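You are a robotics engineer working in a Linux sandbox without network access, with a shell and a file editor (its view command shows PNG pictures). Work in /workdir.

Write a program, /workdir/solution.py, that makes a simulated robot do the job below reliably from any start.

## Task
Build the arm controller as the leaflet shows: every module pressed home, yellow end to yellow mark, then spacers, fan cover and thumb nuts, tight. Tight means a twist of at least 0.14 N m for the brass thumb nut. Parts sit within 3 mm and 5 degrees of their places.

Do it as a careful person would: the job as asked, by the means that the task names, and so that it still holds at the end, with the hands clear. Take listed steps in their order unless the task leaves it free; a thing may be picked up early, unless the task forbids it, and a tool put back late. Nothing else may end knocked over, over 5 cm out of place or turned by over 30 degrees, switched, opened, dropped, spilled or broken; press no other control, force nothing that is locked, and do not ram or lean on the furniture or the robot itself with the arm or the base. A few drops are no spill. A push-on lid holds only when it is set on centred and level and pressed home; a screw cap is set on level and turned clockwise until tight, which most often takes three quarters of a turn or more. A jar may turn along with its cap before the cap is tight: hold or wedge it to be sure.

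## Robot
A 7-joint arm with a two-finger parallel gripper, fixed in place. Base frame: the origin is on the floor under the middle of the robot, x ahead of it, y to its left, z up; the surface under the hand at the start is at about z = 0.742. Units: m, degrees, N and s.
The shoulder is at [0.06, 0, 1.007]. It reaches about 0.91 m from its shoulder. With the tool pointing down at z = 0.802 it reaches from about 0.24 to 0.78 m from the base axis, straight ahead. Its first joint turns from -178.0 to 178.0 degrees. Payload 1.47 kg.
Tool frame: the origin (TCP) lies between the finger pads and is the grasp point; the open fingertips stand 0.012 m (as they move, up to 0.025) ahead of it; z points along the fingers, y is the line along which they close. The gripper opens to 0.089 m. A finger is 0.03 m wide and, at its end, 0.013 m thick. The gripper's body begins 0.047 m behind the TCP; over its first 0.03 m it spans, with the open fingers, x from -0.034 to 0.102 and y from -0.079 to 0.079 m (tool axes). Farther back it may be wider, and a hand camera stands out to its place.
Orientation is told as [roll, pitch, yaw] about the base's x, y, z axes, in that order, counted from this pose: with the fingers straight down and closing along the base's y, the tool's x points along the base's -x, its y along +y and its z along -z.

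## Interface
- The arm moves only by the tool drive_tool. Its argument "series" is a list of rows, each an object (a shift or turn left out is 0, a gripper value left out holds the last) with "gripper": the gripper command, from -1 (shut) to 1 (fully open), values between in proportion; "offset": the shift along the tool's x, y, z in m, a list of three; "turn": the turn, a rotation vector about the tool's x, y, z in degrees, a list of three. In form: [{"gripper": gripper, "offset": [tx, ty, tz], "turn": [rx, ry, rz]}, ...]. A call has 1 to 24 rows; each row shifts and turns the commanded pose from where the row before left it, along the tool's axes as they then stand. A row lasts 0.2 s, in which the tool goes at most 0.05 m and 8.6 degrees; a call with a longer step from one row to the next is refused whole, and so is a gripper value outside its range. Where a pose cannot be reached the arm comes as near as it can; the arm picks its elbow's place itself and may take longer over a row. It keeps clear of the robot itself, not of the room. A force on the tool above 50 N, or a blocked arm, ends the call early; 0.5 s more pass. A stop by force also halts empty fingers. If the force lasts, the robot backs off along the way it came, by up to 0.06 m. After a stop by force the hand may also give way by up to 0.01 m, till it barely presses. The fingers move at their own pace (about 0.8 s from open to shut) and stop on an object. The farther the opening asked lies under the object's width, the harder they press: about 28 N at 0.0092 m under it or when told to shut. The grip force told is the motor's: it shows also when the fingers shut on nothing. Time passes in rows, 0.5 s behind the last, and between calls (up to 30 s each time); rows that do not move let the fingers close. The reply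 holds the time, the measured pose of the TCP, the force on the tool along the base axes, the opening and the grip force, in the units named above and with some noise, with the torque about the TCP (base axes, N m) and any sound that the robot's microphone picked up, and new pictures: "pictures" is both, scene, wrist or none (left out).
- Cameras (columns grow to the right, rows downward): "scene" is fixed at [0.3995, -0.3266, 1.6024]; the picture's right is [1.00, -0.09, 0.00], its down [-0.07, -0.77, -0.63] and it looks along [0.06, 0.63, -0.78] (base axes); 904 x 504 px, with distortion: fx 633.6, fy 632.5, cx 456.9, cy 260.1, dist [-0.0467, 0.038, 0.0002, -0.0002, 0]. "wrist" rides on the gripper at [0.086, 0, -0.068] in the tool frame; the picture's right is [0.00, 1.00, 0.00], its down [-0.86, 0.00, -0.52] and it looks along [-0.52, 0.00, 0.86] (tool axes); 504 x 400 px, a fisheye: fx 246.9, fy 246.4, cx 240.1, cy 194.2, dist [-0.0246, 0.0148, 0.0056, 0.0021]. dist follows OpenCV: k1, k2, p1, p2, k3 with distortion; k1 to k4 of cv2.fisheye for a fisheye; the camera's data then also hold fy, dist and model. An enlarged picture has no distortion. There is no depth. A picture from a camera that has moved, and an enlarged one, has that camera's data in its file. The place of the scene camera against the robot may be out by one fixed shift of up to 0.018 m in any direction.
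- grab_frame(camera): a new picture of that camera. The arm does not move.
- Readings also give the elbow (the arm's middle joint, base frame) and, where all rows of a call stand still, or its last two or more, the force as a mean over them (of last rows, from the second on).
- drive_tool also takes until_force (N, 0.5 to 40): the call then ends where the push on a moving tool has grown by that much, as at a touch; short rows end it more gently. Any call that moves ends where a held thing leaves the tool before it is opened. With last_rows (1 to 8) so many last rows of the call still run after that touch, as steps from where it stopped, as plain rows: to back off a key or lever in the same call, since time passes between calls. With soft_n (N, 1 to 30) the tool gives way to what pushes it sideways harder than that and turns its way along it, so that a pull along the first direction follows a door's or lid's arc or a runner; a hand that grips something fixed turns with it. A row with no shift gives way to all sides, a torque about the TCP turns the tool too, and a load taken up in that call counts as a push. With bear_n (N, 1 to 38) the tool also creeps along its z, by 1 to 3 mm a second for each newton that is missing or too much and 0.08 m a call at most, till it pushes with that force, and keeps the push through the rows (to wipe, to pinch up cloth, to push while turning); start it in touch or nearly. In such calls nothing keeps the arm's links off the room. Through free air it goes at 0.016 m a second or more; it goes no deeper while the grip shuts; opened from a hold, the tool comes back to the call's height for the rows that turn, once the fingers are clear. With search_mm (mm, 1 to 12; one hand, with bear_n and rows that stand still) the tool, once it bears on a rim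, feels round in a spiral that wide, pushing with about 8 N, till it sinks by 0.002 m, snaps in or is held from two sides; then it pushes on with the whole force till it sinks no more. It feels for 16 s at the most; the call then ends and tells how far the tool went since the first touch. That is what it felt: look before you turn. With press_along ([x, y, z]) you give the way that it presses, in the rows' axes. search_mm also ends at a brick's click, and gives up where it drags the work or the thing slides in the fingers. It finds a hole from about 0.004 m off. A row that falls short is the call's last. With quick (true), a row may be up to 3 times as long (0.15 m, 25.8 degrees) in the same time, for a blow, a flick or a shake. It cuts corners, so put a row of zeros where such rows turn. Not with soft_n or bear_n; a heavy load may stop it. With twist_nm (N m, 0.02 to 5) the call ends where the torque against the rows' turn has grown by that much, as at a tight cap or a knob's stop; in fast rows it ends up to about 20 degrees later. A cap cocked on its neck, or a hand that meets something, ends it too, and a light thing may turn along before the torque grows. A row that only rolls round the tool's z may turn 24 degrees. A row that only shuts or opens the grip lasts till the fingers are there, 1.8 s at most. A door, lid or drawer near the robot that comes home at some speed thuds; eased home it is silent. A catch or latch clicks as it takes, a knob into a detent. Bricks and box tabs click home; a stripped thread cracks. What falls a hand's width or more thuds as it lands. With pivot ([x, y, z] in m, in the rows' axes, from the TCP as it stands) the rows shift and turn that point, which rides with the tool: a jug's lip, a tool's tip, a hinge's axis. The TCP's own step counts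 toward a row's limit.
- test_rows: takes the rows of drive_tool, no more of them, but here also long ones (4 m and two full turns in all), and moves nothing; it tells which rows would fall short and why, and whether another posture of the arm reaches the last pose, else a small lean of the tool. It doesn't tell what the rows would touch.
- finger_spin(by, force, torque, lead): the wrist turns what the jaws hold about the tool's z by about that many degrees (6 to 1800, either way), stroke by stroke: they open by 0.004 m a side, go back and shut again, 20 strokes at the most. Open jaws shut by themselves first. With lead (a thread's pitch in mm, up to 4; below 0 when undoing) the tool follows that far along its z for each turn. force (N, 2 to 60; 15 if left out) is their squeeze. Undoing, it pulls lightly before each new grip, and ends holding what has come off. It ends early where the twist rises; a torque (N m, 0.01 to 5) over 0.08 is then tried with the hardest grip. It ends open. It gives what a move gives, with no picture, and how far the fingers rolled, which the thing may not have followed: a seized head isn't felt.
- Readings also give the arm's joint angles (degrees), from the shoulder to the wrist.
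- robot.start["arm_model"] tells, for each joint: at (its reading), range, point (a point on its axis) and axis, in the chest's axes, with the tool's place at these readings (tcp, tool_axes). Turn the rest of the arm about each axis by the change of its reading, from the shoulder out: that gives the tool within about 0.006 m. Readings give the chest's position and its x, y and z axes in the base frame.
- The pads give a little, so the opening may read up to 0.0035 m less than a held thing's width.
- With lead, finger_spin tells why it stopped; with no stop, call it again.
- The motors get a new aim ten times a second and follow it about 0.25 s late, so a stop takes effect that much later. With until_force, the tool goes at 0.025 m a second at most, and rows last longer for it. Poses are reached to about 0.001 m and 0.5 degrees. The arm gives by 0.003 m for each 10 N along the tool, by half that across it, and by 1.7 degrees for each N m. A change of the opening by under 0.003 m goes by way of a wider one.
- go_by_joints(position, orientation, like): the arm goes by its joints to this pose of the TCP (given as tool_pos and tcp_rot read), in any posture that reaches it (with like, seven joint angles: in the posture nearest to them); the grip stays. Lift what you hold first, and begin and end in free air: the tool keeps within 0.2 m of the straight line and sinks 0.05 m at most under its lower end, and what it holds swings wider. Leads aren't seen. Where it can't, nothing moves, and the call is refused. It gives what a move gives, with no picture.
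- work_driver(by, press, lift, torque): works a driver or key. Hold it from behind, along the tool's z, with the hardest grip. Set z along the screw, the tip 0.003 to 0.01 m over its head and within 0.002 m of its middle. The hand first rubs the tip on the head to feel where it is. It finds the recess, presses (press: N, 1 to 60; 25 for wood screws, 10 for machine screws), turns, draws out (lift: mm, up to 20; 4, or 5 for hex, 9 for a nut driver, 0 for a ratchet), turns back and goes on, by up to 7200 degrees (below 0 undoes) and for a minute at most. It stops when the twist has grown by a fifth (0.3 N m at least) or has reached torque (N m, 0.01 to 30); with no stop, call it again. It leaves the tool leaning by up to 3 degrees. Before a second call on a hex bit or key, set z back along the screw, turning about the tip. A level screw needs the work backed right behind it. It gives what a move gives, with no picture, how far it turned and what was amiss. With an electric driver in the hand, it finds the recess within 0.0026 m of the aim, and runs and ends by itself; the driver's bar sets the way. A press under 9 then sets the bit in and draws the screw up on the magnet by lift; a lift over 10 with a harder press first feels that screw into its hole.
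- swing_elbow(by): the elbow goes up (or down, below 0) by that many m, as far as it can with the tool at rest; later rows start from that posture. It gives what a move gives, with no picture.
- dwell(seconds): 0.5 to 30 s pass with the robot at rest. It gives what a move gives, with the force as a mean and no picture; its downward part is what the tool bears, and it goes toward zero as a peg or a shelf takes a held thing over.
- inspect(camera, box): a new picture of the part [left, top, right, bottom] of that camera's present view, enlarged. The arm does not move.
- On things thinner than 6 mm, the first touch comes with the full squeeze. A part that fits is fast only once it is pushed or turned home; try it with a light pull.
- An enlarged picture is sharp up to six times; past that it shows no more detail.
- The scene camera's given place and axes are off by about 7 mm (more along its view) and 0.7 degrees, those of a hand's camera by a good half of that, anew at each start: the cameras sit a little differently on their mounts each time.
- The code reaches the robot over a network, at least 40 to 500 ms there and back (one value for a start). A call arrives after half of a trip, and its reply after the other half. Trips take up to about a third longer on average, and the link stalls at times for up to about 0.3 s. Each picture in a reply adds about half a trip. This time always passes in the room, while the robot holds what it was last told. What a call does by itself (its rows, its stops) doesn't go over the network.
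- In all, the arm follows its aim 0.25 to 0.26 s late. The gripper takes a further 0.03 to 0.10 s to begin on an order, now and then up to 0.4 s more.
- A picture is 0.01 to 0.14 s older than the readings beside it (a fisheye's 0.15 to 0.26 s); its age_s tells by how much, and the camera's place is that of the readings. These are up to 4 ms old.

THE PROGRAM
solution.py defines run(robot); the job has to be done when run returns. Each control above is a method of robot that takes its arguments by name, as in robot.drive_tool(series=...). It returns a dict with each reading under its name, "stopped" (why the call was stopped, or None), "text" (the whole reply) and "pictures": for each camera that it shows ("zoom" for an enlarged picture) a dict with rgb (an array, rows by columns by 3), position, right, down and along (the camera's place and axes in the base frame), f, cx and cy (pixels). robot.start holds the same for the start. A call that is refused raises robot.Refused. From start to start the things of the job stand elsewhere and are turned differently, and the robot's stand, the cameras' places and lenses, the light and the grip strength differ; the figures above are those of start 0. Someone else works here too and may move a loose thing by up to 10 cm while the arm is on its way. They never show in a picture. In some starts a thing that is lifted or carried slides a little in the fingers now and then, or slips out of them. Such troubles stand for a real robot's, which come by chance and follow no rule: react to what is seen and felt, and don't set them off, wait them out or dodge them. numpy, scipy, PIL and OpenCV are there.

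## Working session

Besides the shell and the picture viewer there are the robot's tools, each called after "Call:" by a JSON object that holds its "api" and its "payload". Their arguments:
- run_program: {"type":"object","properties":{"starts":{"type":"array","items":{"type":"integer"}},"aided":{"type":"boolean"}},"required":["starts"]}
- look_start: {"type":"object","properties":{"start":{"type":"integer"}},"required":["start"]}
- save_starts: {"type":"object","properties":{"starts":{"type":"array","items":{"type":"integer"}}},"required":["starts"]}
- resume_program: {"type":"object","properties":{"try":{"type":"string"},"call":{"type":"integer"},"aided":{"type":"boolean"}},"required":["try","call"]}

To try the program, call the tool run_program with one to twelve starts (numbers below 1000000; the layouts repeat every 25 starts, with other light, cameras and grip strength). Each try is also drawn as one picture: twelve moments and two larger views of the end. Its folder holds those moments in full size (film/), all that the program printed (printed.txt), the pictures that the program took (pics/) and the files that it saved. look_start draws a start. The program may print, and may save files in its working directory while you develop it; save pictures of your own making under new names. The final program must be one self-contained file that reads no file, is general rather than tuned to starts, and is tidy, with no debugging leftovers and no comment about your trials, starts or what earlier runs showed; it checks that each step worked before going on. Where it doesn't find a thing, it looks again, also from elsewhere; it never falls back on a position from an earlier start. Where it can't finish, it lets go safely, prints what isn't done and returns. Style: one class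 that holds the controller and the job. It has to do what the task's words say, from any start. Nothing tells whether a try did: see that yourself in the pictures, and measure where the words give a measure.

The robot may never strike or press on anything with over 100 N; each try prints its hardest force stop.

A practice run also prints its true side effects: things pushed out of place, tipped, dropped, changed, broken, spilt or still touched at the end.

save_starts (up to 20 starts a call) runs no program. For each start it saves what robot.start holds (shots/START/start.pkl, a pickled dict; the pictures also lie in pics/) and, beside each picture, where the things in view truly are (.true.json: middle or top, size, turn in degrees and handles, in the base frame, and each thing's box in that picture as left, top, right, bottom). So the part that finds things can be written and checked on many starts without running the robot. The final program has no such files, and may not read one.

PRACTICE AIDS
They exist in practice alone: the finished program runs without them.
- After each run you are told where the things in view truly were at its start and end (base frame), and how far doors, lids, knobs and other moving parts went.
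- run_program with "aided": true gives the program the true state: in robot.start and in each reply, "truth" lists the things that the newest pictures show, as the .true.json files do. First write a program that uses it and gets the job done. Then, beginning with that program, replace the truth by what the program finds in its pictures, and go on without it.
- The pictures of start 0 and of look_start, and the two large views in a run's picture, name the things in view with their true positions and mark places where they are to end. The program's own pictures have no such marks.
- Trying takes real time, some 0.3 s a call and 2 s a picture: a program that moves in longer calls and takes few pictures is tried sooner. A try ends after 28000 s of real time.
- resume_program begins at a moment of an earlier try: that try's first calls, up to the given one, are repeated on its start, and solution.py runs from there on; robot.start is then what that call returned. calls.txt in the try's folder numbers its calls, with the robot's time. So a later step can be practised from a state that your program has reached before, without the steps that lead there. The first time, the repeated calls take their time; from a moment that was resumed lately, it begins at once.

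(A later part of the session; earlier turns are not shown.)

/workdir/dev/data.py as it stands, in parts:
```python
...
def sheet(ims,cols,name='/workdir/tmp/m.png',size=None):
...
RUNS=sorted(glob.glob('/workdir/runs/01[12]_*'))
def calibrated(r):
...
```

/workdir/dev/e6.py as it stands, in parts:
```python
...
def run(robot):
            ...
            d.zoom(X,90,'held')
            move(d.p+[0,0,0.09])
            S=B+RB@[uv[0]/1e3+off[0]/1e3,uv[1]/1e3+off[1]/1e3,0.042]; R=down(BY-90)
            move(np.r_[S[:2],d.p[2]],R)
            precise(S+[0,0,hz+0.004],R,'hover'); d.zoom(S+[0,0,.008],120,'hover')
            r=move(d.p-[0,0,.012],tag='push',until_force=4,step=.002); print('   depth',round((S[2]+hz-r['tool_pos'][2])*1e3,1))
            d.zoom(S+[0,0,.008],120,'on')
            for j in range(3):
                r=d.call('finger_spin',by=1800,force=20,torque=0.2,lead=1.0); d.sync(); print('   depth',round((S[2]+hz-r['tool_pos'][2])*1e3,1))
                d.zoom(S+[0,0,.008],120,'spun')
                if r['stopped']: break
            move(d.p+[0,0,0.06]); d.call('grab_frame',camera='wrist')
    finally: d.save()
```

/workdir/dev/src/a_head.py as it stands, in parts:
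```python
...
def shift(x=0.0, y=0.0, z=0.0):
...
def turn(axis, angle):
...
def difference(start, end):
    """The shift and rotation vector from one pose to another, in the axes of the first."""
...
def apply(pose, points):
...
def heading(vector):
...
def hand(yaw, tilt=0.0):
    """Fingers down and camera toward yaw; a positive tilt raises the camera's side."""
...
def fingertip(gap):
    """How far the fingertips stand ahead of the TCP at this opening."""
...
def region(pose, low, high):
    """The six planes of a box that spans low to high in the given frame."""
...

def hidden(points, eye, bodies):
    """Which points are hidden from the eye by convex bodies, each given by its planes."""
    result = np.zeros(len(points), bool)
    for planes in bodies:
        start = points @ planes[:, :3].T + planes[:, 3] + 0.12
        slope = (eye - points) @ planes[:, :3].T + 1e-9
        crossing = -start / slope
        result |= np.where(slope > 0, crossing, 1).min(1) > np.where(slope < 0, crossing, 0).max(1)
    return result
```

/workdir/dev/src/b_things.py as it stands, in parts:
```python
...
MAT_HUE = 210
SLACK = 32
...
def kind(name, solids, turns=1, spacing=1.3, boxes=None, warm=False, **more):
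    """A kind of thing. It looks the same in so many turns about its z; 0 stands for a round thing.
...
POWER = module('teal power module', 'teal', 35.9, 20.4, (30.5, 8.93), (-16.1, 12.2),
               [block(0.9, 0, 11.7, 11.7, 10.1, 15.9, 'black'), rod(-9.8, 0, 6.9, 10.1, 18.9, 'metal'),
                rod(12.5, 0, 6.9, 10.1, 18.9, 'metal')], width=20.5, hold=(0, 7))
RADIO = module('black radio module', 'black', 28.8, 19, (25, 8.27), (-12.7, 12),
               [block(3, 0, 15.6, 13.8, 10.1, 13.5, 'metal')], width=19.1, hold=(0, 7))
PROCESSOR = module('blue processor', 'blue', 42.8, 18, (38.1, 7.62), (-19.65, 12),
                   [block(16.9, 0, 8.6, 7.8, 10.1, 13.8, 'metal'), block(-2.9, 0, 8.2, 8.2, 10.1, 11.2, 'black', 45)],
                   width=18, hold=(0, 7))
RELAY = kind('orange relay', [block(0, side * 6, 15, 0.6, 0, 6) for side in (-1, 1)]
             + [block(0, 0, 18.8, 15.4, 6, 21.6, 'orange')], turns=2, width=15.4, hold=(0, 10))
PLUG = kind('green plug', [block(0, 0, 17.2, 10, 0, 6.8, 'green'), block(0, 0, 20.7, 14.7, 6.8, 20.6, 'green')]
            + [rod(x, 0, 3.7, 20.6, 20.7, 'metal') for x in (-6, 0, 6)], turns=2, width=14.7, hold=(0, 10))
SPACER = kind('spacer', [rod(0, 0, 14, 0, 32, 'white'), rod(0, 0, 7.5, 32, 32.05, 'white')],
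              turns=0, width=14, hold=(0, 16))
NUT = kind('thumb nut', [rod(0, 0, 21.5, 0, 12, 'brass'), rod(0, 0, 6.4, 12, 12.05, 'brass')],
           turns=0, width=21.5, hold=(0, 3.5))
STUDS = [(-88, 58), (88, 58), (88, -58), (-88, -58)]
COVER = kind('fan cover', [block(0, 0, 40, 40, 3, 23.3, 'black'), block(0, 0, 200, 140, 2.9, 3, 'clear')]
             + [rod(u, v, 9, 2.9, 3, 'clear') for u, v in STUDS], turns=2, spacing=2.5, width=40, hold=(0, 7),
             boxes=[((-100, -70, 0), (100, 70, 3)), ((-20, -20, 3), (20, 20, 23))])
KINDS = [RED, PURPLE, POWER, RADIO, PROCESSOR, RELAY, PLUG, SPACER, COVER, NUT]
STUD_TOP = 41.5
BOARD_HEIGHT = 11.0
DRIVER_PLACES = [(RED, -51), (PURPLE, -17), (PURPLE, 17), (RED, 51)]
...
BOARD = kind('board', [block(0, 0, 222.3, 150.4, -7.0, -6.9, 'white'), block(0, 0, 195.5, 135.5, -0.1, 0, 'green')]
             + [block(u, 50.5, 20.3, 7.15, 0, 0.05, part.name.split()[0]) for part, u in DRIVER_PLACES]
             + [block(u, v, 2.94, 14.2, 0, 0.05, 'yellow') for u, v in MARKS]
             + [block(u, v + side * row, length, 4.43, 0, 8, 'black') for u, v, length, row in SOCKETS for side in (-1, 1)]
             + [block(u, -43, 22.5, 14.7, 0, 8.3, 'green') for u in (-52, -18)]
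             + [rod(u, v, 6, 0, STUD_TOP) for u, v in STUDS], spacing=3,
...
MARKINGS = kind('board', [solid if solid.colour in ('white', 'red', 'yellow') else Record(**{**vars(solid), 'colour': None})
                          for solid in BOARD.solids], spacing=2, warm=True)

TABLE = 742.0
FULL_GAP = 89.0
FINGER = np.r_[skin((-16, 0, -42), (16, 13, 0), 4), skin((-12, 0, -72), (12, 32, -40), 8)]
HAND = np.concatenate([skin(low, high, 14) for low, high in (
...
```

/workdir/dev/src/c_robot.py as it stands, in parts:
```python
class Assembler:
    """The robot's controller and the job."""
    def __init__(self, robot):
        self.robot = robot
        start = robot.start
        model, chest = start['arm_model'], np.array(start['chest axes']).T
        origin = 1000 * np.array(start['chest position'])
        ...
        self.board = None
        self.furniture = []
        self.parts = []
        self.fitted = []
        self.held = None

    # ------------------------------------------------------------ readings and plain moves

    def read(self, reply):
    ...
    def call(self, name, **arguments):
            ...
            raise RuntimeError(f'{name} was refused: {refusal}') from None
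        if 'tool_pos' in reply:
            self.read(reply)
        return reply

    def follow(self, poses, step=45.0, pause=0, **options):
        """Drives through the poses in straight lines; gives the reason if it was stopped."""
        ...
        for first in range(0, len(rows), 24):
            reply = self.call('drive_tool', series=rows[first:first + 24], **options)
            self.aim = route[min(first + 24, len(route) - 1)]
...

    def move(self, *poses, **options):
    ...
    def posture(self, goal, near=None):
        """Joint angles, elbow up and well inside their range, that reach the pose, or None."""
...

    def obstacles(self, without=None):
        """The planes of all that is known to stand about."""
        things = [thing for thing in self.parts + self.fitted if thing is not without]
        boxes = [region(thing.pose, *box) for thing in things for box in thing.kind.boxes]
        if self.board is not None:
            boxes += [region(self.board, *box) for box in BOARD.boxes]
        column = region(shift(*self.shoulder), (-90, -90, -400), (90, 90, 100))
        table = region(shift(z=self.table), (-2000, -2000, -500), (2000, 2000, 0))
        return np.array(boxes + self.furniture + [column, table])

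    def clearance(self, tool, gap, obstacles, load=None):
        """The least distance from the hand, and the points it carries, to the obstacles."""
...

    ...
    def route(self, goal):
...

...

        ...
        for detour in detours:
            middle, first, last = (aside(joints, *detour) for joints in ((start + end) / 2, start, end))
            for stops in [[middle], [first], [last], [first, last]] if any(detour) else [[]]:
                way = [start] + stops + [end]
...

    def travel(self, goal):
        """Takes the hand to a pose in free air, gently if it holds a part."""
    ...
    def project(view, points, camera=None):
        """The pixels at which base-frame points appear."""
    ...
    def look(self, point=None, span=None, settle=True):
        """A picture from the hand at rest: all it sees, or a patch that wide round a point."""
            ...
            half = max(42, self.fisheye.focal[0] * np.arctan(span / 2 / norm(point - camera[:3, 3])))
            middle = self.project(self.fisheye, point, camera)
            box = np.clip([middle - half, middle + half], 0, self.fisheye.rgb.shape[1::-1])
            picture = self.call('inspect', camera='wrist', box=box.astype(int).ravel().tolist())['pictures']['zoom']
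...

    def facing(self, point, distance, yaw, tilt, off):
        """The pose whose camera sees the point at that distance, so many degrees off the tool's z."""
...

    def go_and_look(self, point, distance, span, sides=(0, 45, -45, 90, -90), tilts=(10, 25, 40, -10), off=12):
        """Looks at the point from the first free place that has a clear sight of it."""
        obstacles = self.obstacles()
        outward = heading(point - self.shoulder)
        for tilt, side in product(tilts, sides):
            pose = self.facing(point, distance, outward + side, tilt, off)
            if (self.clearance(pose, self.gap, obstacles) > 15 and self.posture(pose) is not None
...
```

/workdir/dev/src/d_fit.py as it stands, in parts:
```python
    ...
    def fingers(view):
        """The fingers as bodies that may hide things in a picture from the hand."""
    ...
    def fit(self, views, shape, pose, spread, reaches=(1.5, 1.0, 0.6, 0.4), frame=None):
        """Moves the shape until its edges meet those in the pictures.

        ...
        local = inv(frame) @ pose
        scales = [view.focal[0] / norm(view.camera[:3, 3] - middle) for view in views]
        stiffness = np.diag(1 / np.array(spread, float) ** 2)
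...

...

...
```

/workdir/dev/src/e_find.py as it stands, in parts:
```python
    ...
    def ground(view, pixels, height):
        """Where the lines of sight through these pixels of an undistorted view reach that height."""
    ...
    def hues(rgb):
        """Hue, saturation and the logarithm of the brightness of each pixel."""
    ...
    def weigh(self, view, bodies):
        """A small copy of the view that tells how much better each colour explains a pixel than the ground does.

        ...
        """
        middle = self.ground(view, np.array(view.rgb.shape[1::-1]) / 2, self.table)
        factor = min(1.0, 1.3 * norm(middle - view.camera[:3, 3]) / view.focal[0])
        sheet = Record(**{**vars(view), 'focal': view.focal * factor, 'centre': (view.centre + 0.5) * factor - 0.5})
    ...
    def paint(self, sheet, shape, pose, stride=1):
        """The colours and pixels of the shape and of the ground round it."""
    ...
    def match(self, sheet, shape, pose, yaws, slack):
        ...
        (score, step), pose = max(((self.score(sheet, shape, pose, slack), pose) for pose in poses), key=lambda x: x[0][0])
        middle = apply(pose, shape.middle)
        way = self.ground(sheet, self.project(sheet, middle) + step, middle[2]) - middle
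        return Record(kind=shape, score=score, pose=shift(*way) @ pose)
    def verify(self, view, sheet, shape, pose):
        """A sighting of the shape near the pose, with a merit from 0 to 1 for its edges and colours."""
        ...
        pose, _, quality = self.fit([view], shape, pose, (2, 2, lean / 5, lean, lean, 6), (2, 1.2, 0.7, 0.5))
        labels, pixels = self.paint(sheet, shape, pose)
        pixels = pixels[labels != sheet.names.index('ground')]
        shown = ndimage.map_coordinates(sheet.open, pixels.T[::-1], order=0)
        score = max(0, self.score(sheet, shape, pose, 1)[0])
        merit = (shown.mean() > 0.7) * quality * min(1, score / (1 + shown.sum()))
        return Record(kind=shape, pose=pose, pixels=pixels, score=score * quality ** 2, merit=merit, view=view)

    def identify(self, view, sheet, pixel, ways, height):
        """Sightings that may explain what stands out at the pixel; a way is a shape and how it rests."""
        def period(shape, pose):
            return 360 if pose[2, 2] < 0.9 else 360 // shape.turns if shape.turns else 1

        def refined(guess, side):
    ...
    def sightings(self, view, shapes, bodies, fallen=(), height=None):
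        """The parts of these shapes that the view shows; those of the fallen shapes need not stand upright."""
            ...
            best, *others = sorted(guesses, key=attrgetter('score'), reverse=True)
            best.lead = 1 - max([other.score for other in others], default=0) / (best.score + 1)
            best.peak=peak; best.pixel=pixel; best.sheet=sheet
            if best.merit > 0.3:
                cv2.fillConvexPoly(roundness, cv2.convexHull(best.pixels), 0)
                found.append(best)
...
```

View /workdir/tmp/m.png

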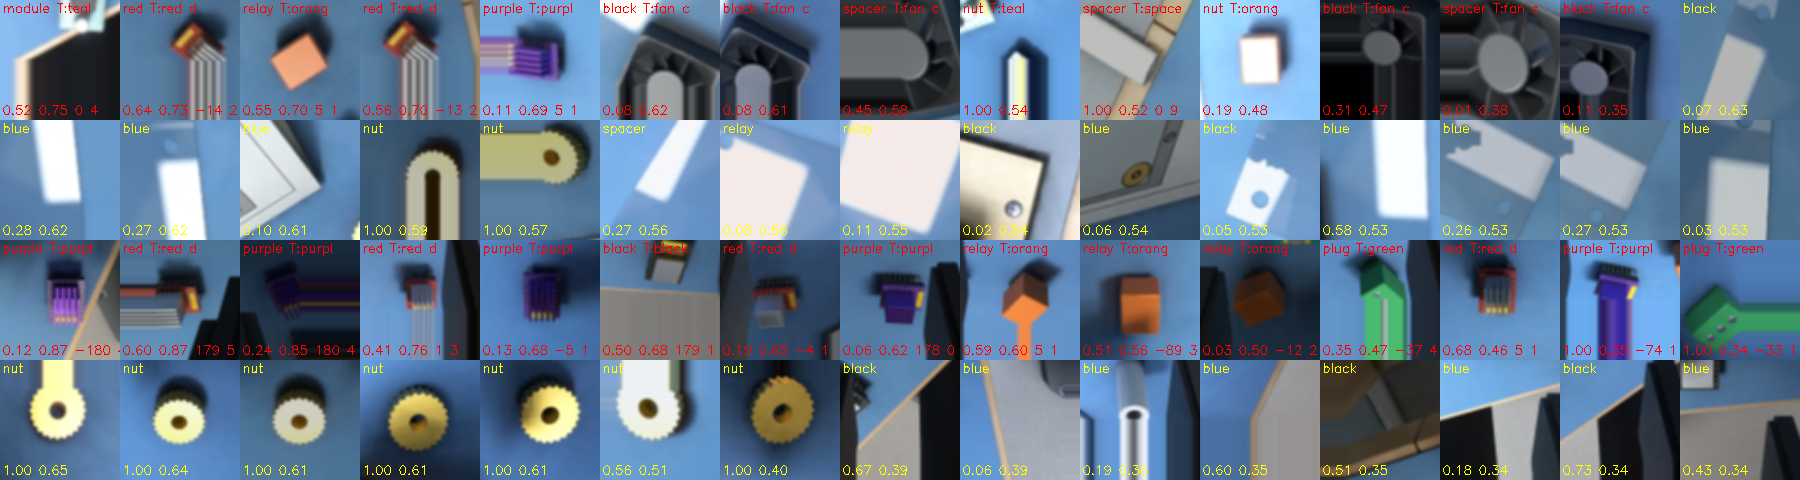

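```bash
cd /workdir; python3 - <<'E'
s=open('dev/src/e_find.py').read()
i=s.index("        labels, pixels = self.paint(sheet, shape, pose)\n        pixels = pixels["); j=s.index("    def identify(")
s=s[:i]+'''        labels, pixels = self.paint(sheet, shape, pose)
        labels, pixels = (column[labels != sheet.names.index('ground')] for column in (labels, pixels))
        inside = ((pixels >= 0) & (pixels < sheet.open.shape[::-1])).all(1)
        columns, rows = pixels[inside].T
        shown, score = sheet.open[rows, columns].sum(), max(0, self.score(sheet, shape, pose, 1)[0])
        yellow = sheet.names.index('yellow')
        mark = (sheet.evidence[yellow, rows, columns, SLACK, SLACK] > 1) & (labels[inside] == yellow)
        merit = quality * min(1, score / shown) if inside.mean() > 0.95 and shown > 0.7 * len(pixels) else 0
        return Record(kind=shape, pose=pose, pixels=pixels, score=score * quality ** 2, merit=merit, view=view,
                      marked='yellow' not in shape.colours or pose[2, 2] < 0.9 or mark.sum() > 14)

'''+s[j:]
s=s.replace("""            best.lead = 1 - max([other.score for other in others], default=0) / (best.score + 1)
            best.peak=peak; best.pixel=pixel; best.sheet=sheet
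""","""            lead = 1 - max([other.score for other in others], default=0) / (best.score + 1)
            best.trust, best.examined = best.merit + lead / 2, False
""").replace("if best.merit > 0.3:\n                cv2","if best.merit > 0.3:\n                cv2")
open('dev/src/e_find.py','w').write(s)

s=open('dev/src/c_robot.py').read()
s=s.replace("""        self.furniture = []
""","""        self.mat = None
        self.furniture = []
        self.tiles = []
        self.needed = [shape for shape, _ in PLACES]
""")
i=s.index("    def obstacles("); j=s.index("    def clearance(")
s=s[:i]+'''    def obstacles(self, without=None):
        """The planes of all that is known to stand about; the table comes last."""
        things = [part for part in self.parts if part is not without and part.trust > DOUBTFUL] + self.fitted
        boxes = [region(thing.pose, *box) for thing in things for box in thing.kind.boxes]
        if self.board is not None:
            boxes += [region(self.board, *box) for box in BOARD.boxes]
        column = region(shift(*self.shoulder), (-90, -90, -400), (90, 90, 100))
        table = region(shift(z=self.table), (-2000, -2000, -500), (2000, 2000, 0))
        return np.array(boxes + self.furniture + [column, table])

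'''+s[j:]
s=s.replace("""        if 'tool_pos' in reply:
            self.read(reply)
        return reply
""","""        if 'tool_pos' in reply:
            self.read(reply)
        self.clicked = self.clicked or any(sound in reply['text'] for sound in ('snap', 'click'))
        return reply
""").replace("        self.held = None\n","        self.held = None\n        self.clicked = False\n")
open('dev/src/c_robot.py','w').write(s)

s=open('dev/src/b_things.py').read()
s=s.replace("\nTABLE = 742.0\n","""
# The leaflet's steps in their order: each part and its place on the board.
PLACES = ([(shape, (u, 36, 2)) for shape, u in DRIVER_PLACES]
          + [(POWER, (55, -3, 2)), (RADIO, (3, -3, 2)), (PROCESSOR, (-52, -3, 2))]
          + [(RELAY, (u, -43, 2)) for u in (18, 52)] + [(PLUG, (u, -43, 2)) for u in (-52, -18)]
          + [(SPACER, (u, v, 0)) for u, v in STUDS] + [(COVER, (0, 0, 32))] + [(NUT, (u, v, 35)) for u, v in STUDS])
SOCKET_TOP = 8.3
CARRY_HEIGHT = 65.0
NUT_TWIST = 0.22
DOUBTFUL, SURE = 0.7, 0.82

TABLE = 742.0
""")
open('dev/src/b_things.py','w').write(s)
E
cat > dev/src/f_bench.py <<'E'

    # ------------------------------------------------------------ the board, the bench and the loose parts

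    def flatten(self, view, frame, reach):
        """The view laid flat on the frame's plane in 2 mm cells: their places, hues and saturations."""
        steps = np.arange(-reach, reach, 2.0)
        places = np.dstack(np.meshgrid(steps, steps, 0))
        points = apply(frame, places)
        pixels = self.project(view, points).astype(np.float32)
        sight = points - view.camera[:3, 3]
        pixels[sight @ view.camera[:3, 2] < 0.45 * norm(sight, axis=2)] = -9
        hue, saturation, light = self.hues(cv2.remap(view.rgb, pixels, None, cv2.INTER_LINEAR))
        return places[..., :2].astype(np.float32), hue, saturation * (light > -2.3)

    def spot_board(self, view, depth):
        """The rough pose of the board from its green of at least that saturation, or None."""
        places, hue, saturation = self.flatten(view, shift(z=self.table + BOARD_HEIGHT), 900)
        green = largest((hue > 105) & (hue < 180) & (saturation > depth))
        if not green.any():
            return None
        centre, sides, yaw = cv2.minAreaRect(places[green])
        if abs(max(sides) - 195) > 45 or abs(min(sides) - 135) > 40:
            return None
        pose = shift(*centre, self.table + BOARD_HEIGHT) @ turn(Z, yaw + 90 * (sides[0] < sides[1]))
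        return pose if pose[:2, 1] @ centre > 0 else pose @ turn(Z, 180)

    def glimpses(self):
        """Rough poses of the board, first from the scene camera, then from the hand high over the bench."""
        scene = self.view(self.call('grab_frame', camera='scene')['pictures']['scene'])
        yield self.spot_board(scene, 0.43)
        for yaw in heading(self.tool[:3, 3]) * np.linspace(1, -1, 5):
            self.travel(turn(Z, yaw) @ shift(420, 0, self.table + 350) @ hand(0, 25))
            yield self.spot_board(self.look(), 0.2)

    def find_board(self):
        """Finds the board and the bench round it, and calibrates the hand's camera on the board."""
        for rough in self.glimpses():
            if rough is None:
                continue
            centre = rough[:3, 3]
            self.travel(self.facing(centre, 380, heading(centre - self.shoulder), 25, 25))
            overview, far = self.look(), self.look(centre, 330, settle=False)
            rough = self.spot_board(far, 0.1)
            if rough is None:
                continue
            self.board, _, quality = max((self.fit([far], MARKINGS, rough @ turn(Z, side), (20, 20, 5, 1, 1, 5),
                                                   (12, 8, 5, 3, 2, 1)) for side in (0, 180)), key=lambda fit: fit[2])
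            self.board = shift(*self.board[:2, 3], self.table + BOARD_HEIGHT) @ turn(Z, heading(self.board[:, 0]))
            if quality > 0.5:
                self.find_bench(overview)
                if self.calibrate(far):
                    overview.camera = overview.tool @ self.mount
                    self.find_bench(overview)
                    return
        raise RuntimeError('the board was not found')

    def calibrate(self, far):
        """Fits the board's pose and the camera's mount to views from several sides."""
        views, along = [far], heading(self.board[:, 0])
        for u, v, yaw, tilt, distance in ((45, -20, 0, 0, 170), (0, 15, 90, 40, 170), (0, 0, 90, 0, 260), (-45, 20, 180, 0, 170)):
            point = apply(self.board, (u, v, 0))
            views.append(self.go_and_look(point, distance, 0.8 * distance, [along + yaw, along + yaw + 20, along + yaw - 20],
                                          (tilt, tilt + 15), 28 if distance < 200 else 15))
        views = [view for view in views if view is not None]
        for shape, reaches in ((MARKINGS, (12, 8, 5, 3, 2, 1, 0.6)), (BOARD, (0.8, 0.6, 0.4, 0.4))):
            board, correction, quality = self.fit(views, shape, self.board, (10, 10, 10, 0.01, 0.01, 3, 4, 4, 6, 0.7, 0.7, 0.7), reaches)
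            self.board = board
            for view in views:
                view.camera = view.camera @ correction
        if quality < 0.65 or len(views) < 4:
            return False
        self.mount, self.table = inv(far.tool) @ far.camera, self.board[2, 3] - BOARD_HEIGHT
        return True

    def find_bench(self, view):
        """Measures the mat and the leaflet that leans behind the board; plans the places to survey from."""
        bench = self.board @ shift(z=-BOARD_HEIGHT)
        places, hue, saturation = self.flatten(view, bench, 500)
        u, v = np.moveaxis(places, 2, 0)
        blue = (abs(hue - MAT_HUE) < 9) & (saturation > 0.2)
        mat = largest(blue & (saturation > 0.75 * np.median(saturation[blue & (norm(places, axis=2) < 200)])))
        (left, right), front = np.percentile(u[mat & (v < 100)], (0.2, 99.8)), np.percentile(v[mat], 0.2)
        depths = [np.median(np.where(mat & (v < 260), v, 0).max(0)[abs(u[0] - side) < 30]) for side in (-70, 70)]
        slope, foot = (depths[1] - depths[0]) / 140, np.mean(depths)
        beside = u[mat & (abs(v - foot - slope * u - 7) < 2)]
        ends = beside[beside < 0].max(initial=left), beside[beside > 0].min(initial=right)
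        lean = bench @ shift(0, foot) @ turn(Z, heading((1, slope))) @ turn(X, -30)
        self.mat = np.array([[left, front], [right, foot + 187]])
        self.furniture = [region(lean, (ends[0] - 3, -5, -5), (ends[1] + 3, 300, 302)),
                          region(bench, (-1500, foot + 187, -50), (1500, 900, 1500)),
                          region(bench, (-1500, 70, -50), (left - 35, 900, 55)),
                          region(bench @ shift(0, foot) @ turn(X, -30), (-1500, 0, 0), (left - 48, 300, 302))]
        columns = np.linspace(left + 70, right - 70, 4)
        corners = [(left + ends[0]) / 2 - 20, foot + 95], [(right + ends[1]) / 2 + 20, foot + 95]
        rows = [(column, row) for k, column in enumerate(columns) for row in (foot - 85, front + 90)[::(-1) ** k]]
        self.tiles = [apply(bench, (*tile, 0)) for tile in (corners[0], *rows, corners[1])]

    def backdrop(self):
        """Bodies that take up what is not bench: furniture, the board, and all well beyond the mat."""
        (left, front), (right, _) = self.mat
        beyond = [((-1500, -1500), (left - 50, 1500)), ((right + 25, -1500), (1500, 1500)), ((-1500, -1500), (1500, front - 22))]
        return (self.furniture + [region(self.board, (*low, -20), (*high, -10)) for low, high in beyond]
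                + [region(self.board, *box) for box in BOARD.boxes]
                + [region(thing.pose, *thing.kind.boxes[-1]) for thing in self.fitted])

    def scan(self, view, sought=None):
        """Brings the list of loose parts up to date with what the view shows."""
        shapes = [shape for shape in KINDS if any(shape is needed for needed in self.needed)]
        backdrop = self.backdrop()
        found = self.sightings(view, shapes, backdrop, [sought] if sought else [])
        for part in self.parts[:]:
            twins = [seen for seen in found if norm(middle(seen) - middle(part)) < 16]
            corners = apply(part.pose, np.array(list(product(*np.transpose(part.kind.boxes[-1])))))
            pixels = self.project(view, corners) / view.rgb.shape[1::-1]
            shown = ((pixels > 0.04) & (pixels < 0.96)).all() and not hidden(
                corners, view.camera[:3, 3], self.furniture[:1] + self.fingers(view)).any()
            if twins and twins[0].trust < part.trust - 0.3 * shown:
                found = [seen for seen in found if seen is not twins[0]]
            elif twins or shown:
                self.forget(part)
        self.parts += found
        for cover in [part for part in self.parts if part.kind is COVER and part.trust > SURE]:
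            self.parts = [part for part in self.parts if part.trust > 0.95 or part is cover
                          or (abs(apply(inv(cover.pose), middle(part))[:2]) > (100, 70)).any()]

    def forget(self, part):
        self.parts = [other for other in self.parts if other is not part]

    def look_over(self, point, distance, span, sought=None, side=0):
        """Scans the bench round the point from above."""
        outward = heading(point - self.shoulder)
        view = self.go_and_look(point, distance, span, outward + side + np.array([0, 45, -45, 90, -90, 135, -135]))
        if view is not None:
            self.scan(view, sought)

    def examine(self, part, sought):
        """Looks closely at a sighting, from another side too if need be; gives it if it is surely what is sought."""
        point = middle(part)
        for side in (0, 60):
            self.forget(part)
            self.look_over(point, *((300, 280) if part.kind is COVER else (200, 150)), sought, side)
            part = next((seen for seen in self.parts if norm(middle(seen) - point) < 25), None)
            if part is None:
                return None
            part.examined = True
            if part.trust > SURE and part.marked:
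                return part if part.kind is sought else None
        return None

    def locate(self, shape, point):
        """Finds a loose part of this shape; failing that where it was last seen, it searches outward from the point."""
        tiles = []
        for search in range(2 * len(self.tiles) + 2):
            for _ in range(8):
                known = [part for part in self.parts if part.kind is shape and (part.trust > SURE or not part.examined)]
                doubtful = [part for part in self.parts if 0.55 < part.trust < SURE and not part.examined and search > 0]
                if not known + doubtful:
                    break
                part = min(known + doubtful, key=lambda part: norm(middle(part) - point) + 1000 * (part.trust < SURE))
                seen = self.examine(part, shape)
                if seen is not None:
                    return seen
                if part.kind is shape and part.trust > SURE:
                    point = middle(part)
                    self.look_over(point, 330, 300, shape)
            tiles = tiles or [point] + sorted(self.tiles, key=lambda tile: norm(tile - point))
            self.look_over(tiles.pop(0), 330, 280, shape, 40 if search <= len(self.tiles) else -40)
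        raise LookupError(f'no {shape.name} was found')
E
cat > dev/src/g_grasp.py <<'E'

    # ------------------------------------------------------------ picking up and putting down

    def room(self, tool, gap, obstacles, back=()):
        """The clearance at a pose and on the straight way back from it; below 0 if that can't be driven."""
        way = [tool] + [shift(*(share * np.array(back))) @ tool for share in (0.25, 0.5, 1) if len(back)]
        if self.clearance(tool, gap, obstacles[-1:]) < 2:
            return -1
        least = 30
        for pose in way:
            least = min(least, self.clearance(pose, gap, obstacles[:-1]))
            if least < 1.5:
                return -1
        return least if self.posture(way[0]) is not None and self.posture(way[-1]) is not None else -1

    def fitting_grips(self, shape):
        """The poses of a part in the hand in which it can be set on the board."""
        along, height = shape.hold
        return [inv(shift(along, 0, height + fingertip(shape.width)) @ hand(yaw))
                for yaw in range(0, 360, 15 if not shape.turns else 90 if shape is COVER else 180)]

    def seats(self, shape, seat, grip, obstacles):
        """The hand's poses that put the held part on its seat, each with its clearance and posture."""
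        for yaw in range(0, 360, 360 // shape.turns if shape.turns else 20):
            pose = seat @ turn(Z, yaw)
            room = self.room(pose @ inv(grip), shape.width + 6, obstacles, Z * 50)
            joints = self.posture(pose @ inv(grip)) if room > 0 else None
            if room > 0 and (shape is not NUT or joints[6] < -100):
                yield Record(pose=pose, room=room, joints=joints)

    def plan_fitting(self, part, seat):
        """The best grasp from which the part can go straight to its seat, or None."""
        shape, obstacles, plans = part.kind, self.obstacles(part), []
        for grip in self.fitting_grips(shape) if part.pose[2, 2] > 0.99 else []:
            tool = part.pose @ inv(grip)
            room = self.room(tool, shape.width + 10, obstacles, Z * 50)
            if room > 0:
                wrist = self.posture(tool)[6]
                ends = [wrist] if not shape.turns else [end.joints[6] for end in self.seats(shape, seat, grip, obstacles)]
                plans += [Record(grip=grip, width=shape.width, back=Z * 50, rest=np.eye(4),
                                 cost=abs(wrist - self.joints[6]) + abs(end - wrist) - 40 * min(room, 14)) for end in ends]
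        return min(plans, key=attrgetter('cost'), default=None)

    def plan_moving(self, part):
        """The best grasp, leaning if need be, by which the part can be put down elsewhere and more upright."""
        shape, pose, obstacles, plans = part.kind, part.pose, self.obstacles(part), []
        heights = apply(pose, shape.corners)[:, 2]
        lowest = heights.min() + max(3, np.ptp(heights) / 2 - 8)
        if shape.turns:
            closings = [(heading(way), abs(axis) @ shape.size) for axis in (X, Y, -X, -Y)
                        for way in [pose[:3, :3] @ axis] if abs(way[2]) < 0.4]
        else:
            yaws = range(0, 360, 15) if pose[2, 2] > 0.9 else heading(pose[:, 2]) + np.array([90, -90])
            closings = [(yaw, shape.width) for yaw in yaws]
        for tilt, (closing, width) in product((0, 15, -15, 30, -30, 45, 60), closings):
            yaw = closing + 90
            up = hand(yaw)[:3, :3].T @ pose[:3, 2]
            change = np.clip(np.degrees(np.arctan2(up[0], -up[2])), -90, 90)
            if not -38 < tilt + change < 68:
                continue
            rest = hand(yaw, change) @ inv(hand(yaw)) @ pose
            rest = shift(*-apply(rest, shape.middle)[:2], -apply(rest, shape.corners)[:, 2].min()) @ rest
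            for offset, back in product((0, -5, 5) if abs(change) > 30 else (0,), (-50 * hand(yaw, tilt)[:3, 2], 50 * Z)):
                tool = (shift(*middle(part)) @ hand(yaw) @ shift(offset) @ turn(Y, tilt)
                        @ shift(13 * np.clip(tilt / 30, -1, 1), 0, -fingertip(width)))
                tool[2, 3] += lowest - apply(tool, [(x, 0, fingertip(width)) for x in (-16, 16)])[:, 2].min()
                grip, room = inv(tool) @ pose, self.room(tool, width + 10, obstacles, back)
                if room > 0 and self.clearance(shift(z=self.table) @ rest @ inv(grip), width, obstacles[-1:]) > 2:
                    plans.append(Record(grip=grip, width=width, back=back, rest=rest,
                                        cost=abs(tilt) + abs(offset) + width / 2 + abs(self.posture(tool)[6]) / 20 - 5 * min(room, 12)))
        return min(plans, key=attrgetter('cost'), default=None)

    def pick(self, part, plan):
        """Checks from just above that the part is still there, takes it and lifts it."""
        shape = part.kind
        self.travel(shift(*plan.back) @ part.pose @ inv(plan.grip))
        self.grip(plan.width + 10)
        view = self.look(middle(part), 260 if shape is COVER else 110)
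        lean = 0.01 if part.pose[2, 2] > 0.999 else 5
        pose, _, quality = self.fit([part.view, view], shape, part.pose, (1, 1, 1, lean, lean, 3), (1.5, 1, 0.6, 0.4))
        again = self.verify(view, self.weigh(view, []), shape, pose)
        if again.merit < 0.3 or norm(middle(again) - apply(pose, shape.middle)) > 2:
            raise RuntimeError(f'the {shape.name} is not where it was')
        tool = pose @ inv(plan.grip)
        self.move(shift(*(plan.back / 2)) @ tool)
        if self.follow([tool], until_force=5, pause=2):
            self.move(shift(*plan.back) @ self.aim)
            raise RuntimeError(f'the fingers met something on their way to the {shape.name}')
        self.grip(0)
        self.forget(part)
        slip = apply(inv(self.tool), middle(Record(kind=shape, pose=pose))) - apply(plan.grip, shape.middle)
        self.held = Record(kind=shape, grip=shift(slip[0], 0, slip[2]) @ plan.grip, rest=plan.rest, back=plan.back,
                           width=plan.width, origin=pose)
        self.check_grip()
        self.move(shift(z=8) @ self.aim, shift(*(plan.back * [1, 1, 0] + Z * CARRY_HEIGHT)) @ self.aim, step=20)
        self.check_grip()

    def check_grip(self):
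        if not -4.5 < self.gap - self.held.width < 2:
            raise RuntimeError(f'the {self.held.kind.name} does not sit in the fingers as it should')

    def let_go(self, back):
        """Opens the fingers a little and draws them back."""
        self.grip(max(self.gap, self.held.width) + 7)
        self.held = None
        self.move(shift(*(back / 5)) @ self.aim, shift(*back) @ self.aim, step=15)

    def free_spots(self):
        """Places on the mat with room round them and in easy reach, the nearest first."""
        (left, front), (right, back) = self.mat
        spots = apply(self.board, [(u, v, -BOARD_HEIGHT) for u in np.arange(left + 50, right - 50, 12)
                                   for v in np.arange(front + 35, back, 12)])
        obstacles = self.obstacles()[:-1]
        room = (obstacles[..., :3] @ (spots + Z * 2).T + obstacles[..., 3:]).max(1).min(0)
        radius = norm(spots[:, :2], axis=1)
        cost = norm(spots - self.tool[:3, 3], axis=1) / 20 - np.minimum(room, 60) + np.maximum(abs(radius - 490) - 130, 0)
        return spots[np.argsort(cost)]

    def put_down(self):
        """Sets the held part on a free spot of the mat and gives that spot."""
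        held, obstacles = self.held, self.obstacles()
        if held.kind is COVER:
            poses = [held.origin]
        else:
            poses = (shift(*spot) @ turn(Z, side + heading(spot) - heading((held.rest @ inv(held.grip))[:, 0])) @ held.rest
                     for spot in self.free_spots()[:120:3] for side in (0, 45, -45, 90, -90, 135, -135))
        for pose in poses:
            tool = pose @ inv(held.grip)
            back = 50 * (Z - tool[:3, 2]) / norm(Z - tool[:3, 2])
            if held.kind is COVER or self.room(tool, held.width + 7, obstacles, back) > 6:
                self.travel(shift(z=CARRY_HEIGHT) @ tool)
                self.move(shift(z=15) @ tool, step=20)
                self.follow([shift(z=-6) @ tool], until_force=2.5)
                self.let_go(back)
                self.parts.append(Record(kind=held.kind, pose=pose, trust=1.0, examined=False))
                return pose[:3, 3]
        raise RuntimeError(f'there is no room to put the {held.kind.name} down')
E
cat > dev/src/h_job.py <<'E'

    # ------------------------------------------------------------ the job

    def fetch(self, shape, seat):
        """Picks up a part of this shape so that it can be set on the seat, moving it first if need be."""
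        for _ in range(5):
            part = self.locate(shape, self.last_seen)
            self.last_seen = middle(part)
            plan = self.plan_fitting(part, seat)
            if plan is not None:
                self.pick(part, plan)
                return
            plan = self.plan_moving(part)
            if plan is None:
                self.forget(part)
                raise RuntimeError(f'there is no way to grasp the {shape.name}')
            self.pick(part, plan)
            self.last_seen = self.put_down()
        raise RuntimeError(f'the {shape.name} could not be brought into a pose to fit it from')

    def height_over(self, seat):
        return (self.tool @ self.held.grip)[2, 3] - seat[2, 3]

    def measure_grip(self):
        """Looks how the part sits in the fingers."""
        held = self.held
        view = self.look(apply(self.tool @ held.grip, held.kind.middle), 240 if held.kind is COVER else 70)
        self.check_grip()
        pose, _, quality = self.fit([view], held.kind, self.tool @ held.grip, (1, 0.3, 0.3, 0.3, 2, 0.5), (1.5, 1, 0.6, 0.4),
                                    shift(*apply(self.tool @ held.grip, held.kind.middle)) @ shift(*-self.tool[:3, 3]) @ self.tool)
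        return pose, quality

    def hover(self, seat, height):
        """Brings the held part over its seat, that far above it, and centres it there."""
        held = self.held
        goal = shift(z=height) @ seat @ inv(held.grip)
        self.travel(shift(z=max(height + 15, self.table + CARRY_HEIGHT - seat[2, 3])) @ seat @ inv(held.grip))
        self.check_grip()
        self.move(goal, until_force=4)
        self.measure_grip()
        for _ in range(6):
            miss = (seat[:3, 3] - (self.tool @ held.grip)[:3, 3]) * [1, 1, 0]
            if norm(miss) < 0.3:
                break
            self.move(shift(*miss) @ self.aim, pause=1)

    def sink(self, seat, force):
        """Lowers the held part until it bears that force, feeling for the way in if it stops short."""
        self.follow([shift(z=-self.height_over(seat) - 3 - force / 2) @ self.aim], until_force=force)
        if self.height_over(seat) > 1.5:
            self.feel(force)
        if abs(self.height_over(seat)) > 1.5:
            raise RuntimeError(f'the {self.held.kind.name} does not go home')

    def feel(self, force):
        self.call('drive_tool', series=[{}] * 3, bear_n=max(10, force), search_mm=3)
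        self.aim = self.tool

    def holds(self):
        """Whether the held part withstands a light pull."""
        start = self.aim
        stop = self.follow([shift(z=4) @ start], until_force=2.5)
        self.move(start)
        return bool(stop) and self.gap > self.held.width - 4.5

    def screw_on(self, seat):
        """Starts the nut on its stud, checks that the thread has caught, and runs it down until it is tight."""
        self.follow([shift(z=-self.height_over(seat)) @ self.aim], until_force=2)
        self.call('drive_tool', series=[{'turn': [0, 0, 15]}] * 17, bear_n=3)
        self.aim = self.tool
        if not self.holds():
            raise RuntimeError('the nut did not catch its thread')
        for _ in range(6):
            reply = self.call('finger_spin', by=1440, force=20, torque=NUT_TWIST, lead=1)
            self.aim = self.tool
            if reply['stopped']:
                break
        if 'torque asked' not in (reply['stopped'] or '') or abs(self.height_over(seat)) > 2:
            raise RuntimeError('the nut did not come tight')

    def fit_part(self, shape, seat):
        """Fetches one part, sets it on its seat and lets go."""
        self.fetch(shape, seat)
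        ends = list(self.seats(shape, seat, self.held.grip, self.obstacles()))
        if not ends:
            raise RuntimeError(f'the seat of the {shape.name} is out of reach')
        seat = min(ends, key=lambda end: abs(end.joints[6] - self.joints[6]) - 40 * min(end.room, 14)).pose
        on_studs = any(shape is other for other in (SPACER, COVER, NUT))
        self.hover(seat, self.board[2, 3] + (STUD_TOP if on_studs else SOCKET_TOP) + 3 - seat[2, 3])
        self.clicked = False
        if shape is NUT:
            self.screw_on(seat)
        elif on_studs:
            self.sink(seat, 6)
        else:
            self.sink(seat, 20)
            if not self.clicked:
                self.feel(25)
            if not self.clicked and not self.holds():
                raise RuntimeError(f'the {shape.name} does not hold')
        self.let_go(Z * 50)
        view = self.look(apply(seat, shape.middle), 240 if shape is COVER else 80)
        self.fit([view], shape, seat, (0.3, 0.3, 3, 0.3, 0.3, 1))

    def recover(self):
        """Frees the hand after a step went wrong."""
        if self.held is not None:
            self.last_seen = np.r_[self.tool[:2, 3], self.table]
            self.follow([shift(z=max(0, self.table + CARRY_HEIGHT + 35 - self.tool[2, 3])) @ self.aim], until_force=15)
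            if self.gap > 6:
                self.last_seen = self.put_down()
            self.held = None

    def work(self):
        self.find_board()
        for tile in self.tiles:
            self.look_over(tile, 330, 260)
        for shape, place in PLACES:
            seat = self.board @ shift(*place)
            self.last_seen = self.board[:3, 3]
            for attempt in range(6):
                try:
                    self.fit_part(shape, seat)
                    break
                except RuntimeError as trouble:
                    print(f'Trying again: {trouble}.')
                    self.recover()
            else:
                raise LookupError(f'the {shape.name} could not be fitted')
            self.fitted.append(Record(kind=shape, pose=seat))
            self.needed.pop(0)
        self.travel(self.facing(self.board[:3, 3], 330, heading(self.board[:3, 3] - self.shoulder), 10, 12))
        self.look(self.board[:3, 3], 280)


def run(robot):
    Assembler(robot).work()
E
python3 - <<'E'
s=open('/workdir/dev/src/a_head.py').read()
s=s.replace("def hidden(",'''def largest(mask):
    """The largest connected patch of a mask, without specks and slits."""
    labels, _ = ndimage.label(ndimage.binary_closing(ndimage.binary_opening(mask)))
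    return labels == 1 + np.bincount(labels.ravel(), minlength=2)[1:].argmax()


def middle(thing):
    return apply(thing.pose, thing.kind.middle)


def hidden(''')
open('/workdir/dev/src/a_head.py','w').write(s)
s=open('/workdir/dev/src/c_robot.py').read()
s=s.replace("def go_and_look(self, point, distance, span, sides=(0, 45, -45, 90, -90), tilts=(10, 25, 40, -10), off=12):","def go_and_look(self, point, distance, span, yaws, tilts=(10, 25, 40, -10), off=12):")
s=s.replace("""        outward = heading(point - self.shoulder)
        for tilt, side in product(tilts, sides):
            pose = self.facing(point, distance, outward + side, tilt, off)""","""        for tilt, yaw in product(tilts, yaws):
            pose = self.facing(point, distance, yaw, tilt, off)""")
s=s.replace("middle = self.project(self.fisheye, point, camera)","pixel = self.project(self.fisheye, point, camera)").replace("[middle - half, middle + half]","[pixel - half, pixel + half]")
s=s.replace("middle, first, last = (aside","halfway, first, last = (aside").replace("[[middle], [first]","[[halfway], [first]")
s=s.replace("        self.clicked = False\n\n","        self.clicked = False\n        self.last_seen = None\n\n")
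open('/workdir/dev/src/c_robot.py','w').write(s)
s=open('/workdir/dev/src/d_fit.py').read()
s=s.replace("        middle = apply(pose, shape.middle)\n        frame = shift(*middle)","        centre = apply(pose, shape.middle)\n        frame = shift(*centre)").replace("view.camera[:3, 3] - middle)","view.camera[:3, 3] - centre)")
open('/workdir/dev/src/d_fit.py','w').write(s)
s=open('/workdir/dev/src/e_find.py').read()
s=s.replace("        middle = self.ground(view,","        centre = self.ground(view,").replace("norm(middle - view.camera","norm(centre - view.camera")
s=s.replace("""        middle = apply(pose, shape.middle)
        way = self.ground(sheet, self.project(sheet, middle) + step, middle[2]) - middle""","""        centre = apply(pose, shape.middle)
        way = self.ground(sheet, self.project(sheet, centre) + step, centre[2]) - centre""")
open('/workdir/dev/src/e_find.py','w').write(s)
E
dev/build.sh
cat > tmp/t4.py <<'E'
import os; os.environ['OMP_NUM_THREADS']=os.environ['OPENBLAS_NUM_THREADS']='1'
import sys; sys.path.insert(0,'/workdir/dev')
from data import *
import time, collections
for r in RUNS[int(sys.argv[1])::2]:
  D,a=calibrated(r); V=D['views']; B=a.board; t0=time.time()
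  s1=a.spot_board(a.view(D['scene']),.43); s2=a.spot_board(V[1],.1); s3=a.spot_board(V[0],.2)
  a.find_bench(V[0]); f=a.furniture[0]@B
  print(D['start'],[None if s is None else difference(B,s)[[0,1,5]].round().tolist() for s in(s1,s2,s3)],'mat',a.mat.ravel(),'leaf',-f[0,3].round(),f[3,3].round())
  for v in V:
    if v.tag=='tile': a.scan(v)
  c=collections.Counter(p.kind.name for p in a.parts if p.trust>SURE); need=collections.Counter(k.name for k in a.needed)
  print('   missing',dict(need-c),'extra',dict(c-need),'doubtful',[(p.kind.name[:6],round(p.trust,2)) for p in a.parts if .6<p.trust<=SURE],'%.0fs'%(time.time()-t0)); t0=time.time()
  o=[]
  for K,pl in PLACES:
    seat=B@shift(*pl); P=[p for p in a.parts if p.kind is K and p.trust>SURE]
    if P:
      p=min(P,key=lambda p:norm(middle(p)-B[:3,3])); pl=a.plan_fitting(p,seat)
      if pl is None:
        pl=a.plan_moving(p); t=None if pl is None else p.pose@inv(pl.grip)
        o.append((K.name[:8],apply(inv(B),middle(p))[:2].round().astype(int).tolist(),round(norm(p.pose[:2,3])),'NONE' if pl is None else 'tilt %.0f room %.0f w%.0f'%(np.degrees(np.arcsin(t[2,0])),a.room(t,pl.width+10,a.obstacles(p),pl.back),pl.width)))
      elif not list(a.seats(K,seat,pl.grip,a.obstacles(p))): o.append((K.name,'NO SEAT'))
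      a.forget(p)
    a.fitted.append(Record(kind=K,pose=seat))
  print('  ',o,'%.0fs'%(time.time()-t0))
E
python3 tmp/t4.py 0 > tmp/o0 2>&1 & python3 tmp/t4.py 1 > tmp/o1 2>&1; wait; cat tmp/o0 tmp/o1 | sed 's/np.float64//g'
```

```text
1160 main.py
0 [[5.0, -6.0, -0.0], [1.0, 0.0, -0.0], None] mat [-332. -162.  328.  369.] leaf 219.0 -221.0
   missing {} extra {} doubtful [] 9s
   [('red driv', [251, 198], 826, 'tilt 60 room 2 w16'), ('teal pow', [216, 121], 741, 'tilt -0 room 30 w20'), ('black ra', [321, -24], 689, 'tilt -0 room 22 w19'), ('blue pro', [-41, -116], 419, 'tilt 0 room 11 w18'), ('spacer', [-325, 258], 793, 'tilt -15 room 6 w14')] 2s
3 [[3.0, 2.0, 0.0], [-0.0, 1.0, 0.0], None] mat [-332. -162.  330.  371.] leaf 219.0 -221.0
   missing {} extra {} doubtful [('blue p', np.float32(0.63)), ('blue p', np.float32(0.62))] 10s
   [('red driv', [250, 190], 794, 'tilt 60 room 2 w16'), ('teal pow', [35, -131], 413, 'tilt -0 room 26 w20'), ('black ra', [129, -13], 558, 'tilt -30 room 4 w29'), ('blue pro', [310, 86], 735, 'tilt 0 room 22 w18'), ('orange r', [108, 144], 697, 'tilt 0 room 9 w19')] 3s
5 [[-6.0, 9.0, 0.0], [-0.0, 0.0, -0.0], [-0.0, 2.0, -0.0]] mat [-332. -160.  328.  374.] leaf 208.0 -232.0
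   missing {} extra {} doubtful [] 8s
   [('teal pow', [29, -92], 401, 'NONE'), ('black ra', [124, -4], 520, 'tilt -30 room 5 w29'), ('blue pro', [222, 24], 593, 'tilt -0 room 17 w43'), ('spacer', [-273, 248], 735, 'tilt -15 room 4 w14')] 2s
7 [[-6.0, 20.0, 0.0], [-0.0, 0.0, -0.0], [-0.0, 1.0, -0.0]] mat [-334. -176.  328.  354.] leaf 223.0 -219.0
   missing {} extra {'spacer': 1, 'thumb nut': 1} doubtful [] 10s
   [('red driv', [0, -87], 494, 'tilt -30 room 4 w21'), ('teal pow', [157, 50], 672, 'NONE'), ('black ra', [-31, -145], 431, 'tilt -0 room 30 w19'), ('blue pro', [159, 4], 631, 'tilt 0 room 5 w43'), ('orange r', [256, 159], 813, 'tilt 15 room 4 w19'), ('spacer', [-241, 183], 764, 'NONE'), ('spacer', [-274, 181], 768, 'tilt 15 room 12 w14'), ('spacer', [-326, 165], 766, 'tilt -15 room 5 w14'), ('thumb nu', [-88, -85], 484, 'tilt 30 room 3 w22')] 4s
10 [[-1.0, 14.0, -0.0], [0.0, 0.0, 0.0], [-1.0, 1.0, 0.0]] mat [-332. -162.  328.  365.] leaf 204.0 -236.0
   missing {} extra {} doubtful [] 9s
   [('red driv', [165, -80], 471, 'tilt -0 room 2 w21'), ('teal pow', [207, 18], 578, 'tilt 0 room 22 w20'), ('black ra', [-64, -118], 404, 'tilt -0 room 14 w29'), ('blue pro', [8, -113], 405, 'tilt 0 room 22 w18'), ('spacer', [-275, 233], 797, 'tilt -30 room 6 w14'), ('spacer', [-341, 175], 768, 'tilt 15 room 5 w14')] 3s
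12 [[-17.0, -2.0, 0.0], [0.0, -0.0, 0.0], None] mat [-330. -162.  330.  369.] leaf 221.0 -221.0
   missing {} extra {'purple driver': 1} doubtful [] 8s
   [('teal pow', [218, -67], 598, 'tilt -0 room 29 w20'), ('black ra', [262, 14], 690, 'tilt -0 room 30 w19'), ('blue pro', [172, -16], 619, 'tilt 0 room 21 w18'), ('orange r', [144, 138], 750, 'tilt -0 room 11 w19'), ('green pl', [4, 145], 722, 'tilt -15 room 11 w15'), ('green pl', [284, 259], 915, 'NONE')] 3s
9 [[-0.0, 15.0, -1.0], [-0.0, 1.0, -0.0], [-2.0, 6.0, -2.0]] mat [-332. -162.  328.  371.] leaf 219.0 -221.0
   missing {} extra {'orange relay': 1} doubtful [] 9s
   [('teal pow', [263, -129], 576, 'tilt 0 room 15 w20'), ('black ra', [176, -70], 574, 'tilt -0 room 30 w19'), ('blue pro', [288, 50], 735, 'tilt 0 room 30 w18'), ('orange r', [-121, 33], 601, 'tilt -30 room 2 w15'), ('green pl', [85, -87], 519, 'NONE'), ('spacer', [-234, 255], 832, 'NONE'), ('thumb nu', [-91, -92], 476, 'tilt 15 room 3 w22')] 3s
2 [[22.0, 15.0, -0.0], [-0.0, 0.0, -0.0], None] mat [-328. -160.  330.  369.] leaf 219.0 -221.0
   missing {} extra {'teal power module': 1} doubtful [] 9s
   [('purple d', [244, 189], 679, 'NONE'), ('teal pow', [62, -150], 295, 'tilt -15 room 5 w20'), ('black ra', [140, -104], 373, 'tilt 0 room 14 w19'), ('blue pro', [299, 82], 616, 'tilt 0 room 30 w18'), ('green pl', [-72, -108], 310, 'tilt -15 room 14 w21'), ('thumb nu', [-17, -115], 306, 'tilt -15 room 8 w22')] 4s
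4 [[-21.0, -0.0, 0.0], [0.0, 0.0, 0.0], [-1.0, 3.0, -1.0]] mat [-332. -162.  330.  358.] leaf 220.0 -220.0
   missing {} extra {} doubtful [] 9s
   [('red driv', [256, 172], 781, 'tilt 60 room 6 w21'), ('teal pow', [273, 254], 861, 'tilt 60 room 2 w36'), ('black ra', [167, -132], 474, 'tilt -0 room 13 w19'), ('blue pro', [154, -72], 518, 'tilt -0 room 13 w43'), ('spacer', [-239, 324], 852, 'NONE')] 2s
6 [[-15.0, 5.0, 0.0], [-0.0, -0.0, 0.0], None] mat [-330. -160.  328.  368.] leaf 222.0 -220.0
   missing {} extra {'spacer': 1} doubtful [] 8s
   [('purple d', [272, 297], 799, 'NONE'), ('teal pow', [75, -113], 356, 'tilt 0 room 6 w20'), ('black ra', [227, -39], 467, 'tilt -0 room 22 w19'), ('blue pro', [-31, 89], 561, 'NONE')] 2s
8 [[-4.0, 8.0, -0.0], [-0.0, 0.0, -0.0], [-1.0, 2.0, -0.0]] mat [-332. -162.  330.  352.] leaf 243.0 -197.0
   missing {} extra {} doubtful [] 10s
   [('teal pow', [291, 218], 838, 'tilt 45 room 10 w20'), ('black ra', [18, -102], 435, 'tilt -30 room 5 w29'), ('blue pro', [186, 27], 620, 'tilt -0 room 14 w18'), ('spacer', [-243, 226], 756, 'tilt -15 room 10 w14')] 2s
11 [[-16.0, 20.0, -0.0], [0.0, -0.0, -0.0], [-1.0, 1.0, -0.0]] mat [-330. -162.  330.  373.] leaf 149.0 -293.0
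   missing {} extra {} doubtful [] 8s
   [('teal pow', [190, -41], 583, 'tilt 0 room 18 w20'), ('black ra', [246, -96], 563, 'tilt -0 room 12 w19'), ('blue pro', [2, -108], 464, 'tilt -15 room 6 w18'), ('thumb nu', [241, 183], 810, 'tilt 15 room 17 w22'), ('thumb nu', [216, 249], 862, 'tilt 30 room 9 w22')] 3s
26 [[2.0, 2.0, 1.0], [-0.0, 0.0, 0.0], [-0.0, 2.0, -0.0]] mat [-330. -162.  328.  361.] leaf 212.0 -228.0
   missing {} extra {} doubtful [('blue p', (0.68))] 10s
   [('teal pow', [142, 25], 598, 'tilt -0 room 7 w20'), ('black ra', [210, 49], 651, 'tilt -0 room 18 w19'), ('blue pro', [228, 132], 732, 'tilt -0 room 5 w18'), ('orange r', [105, 127], 680, 'tilt 15 room 13 w15'), ('green pl', [277, 281], 888, 'NONE')] 3s
```

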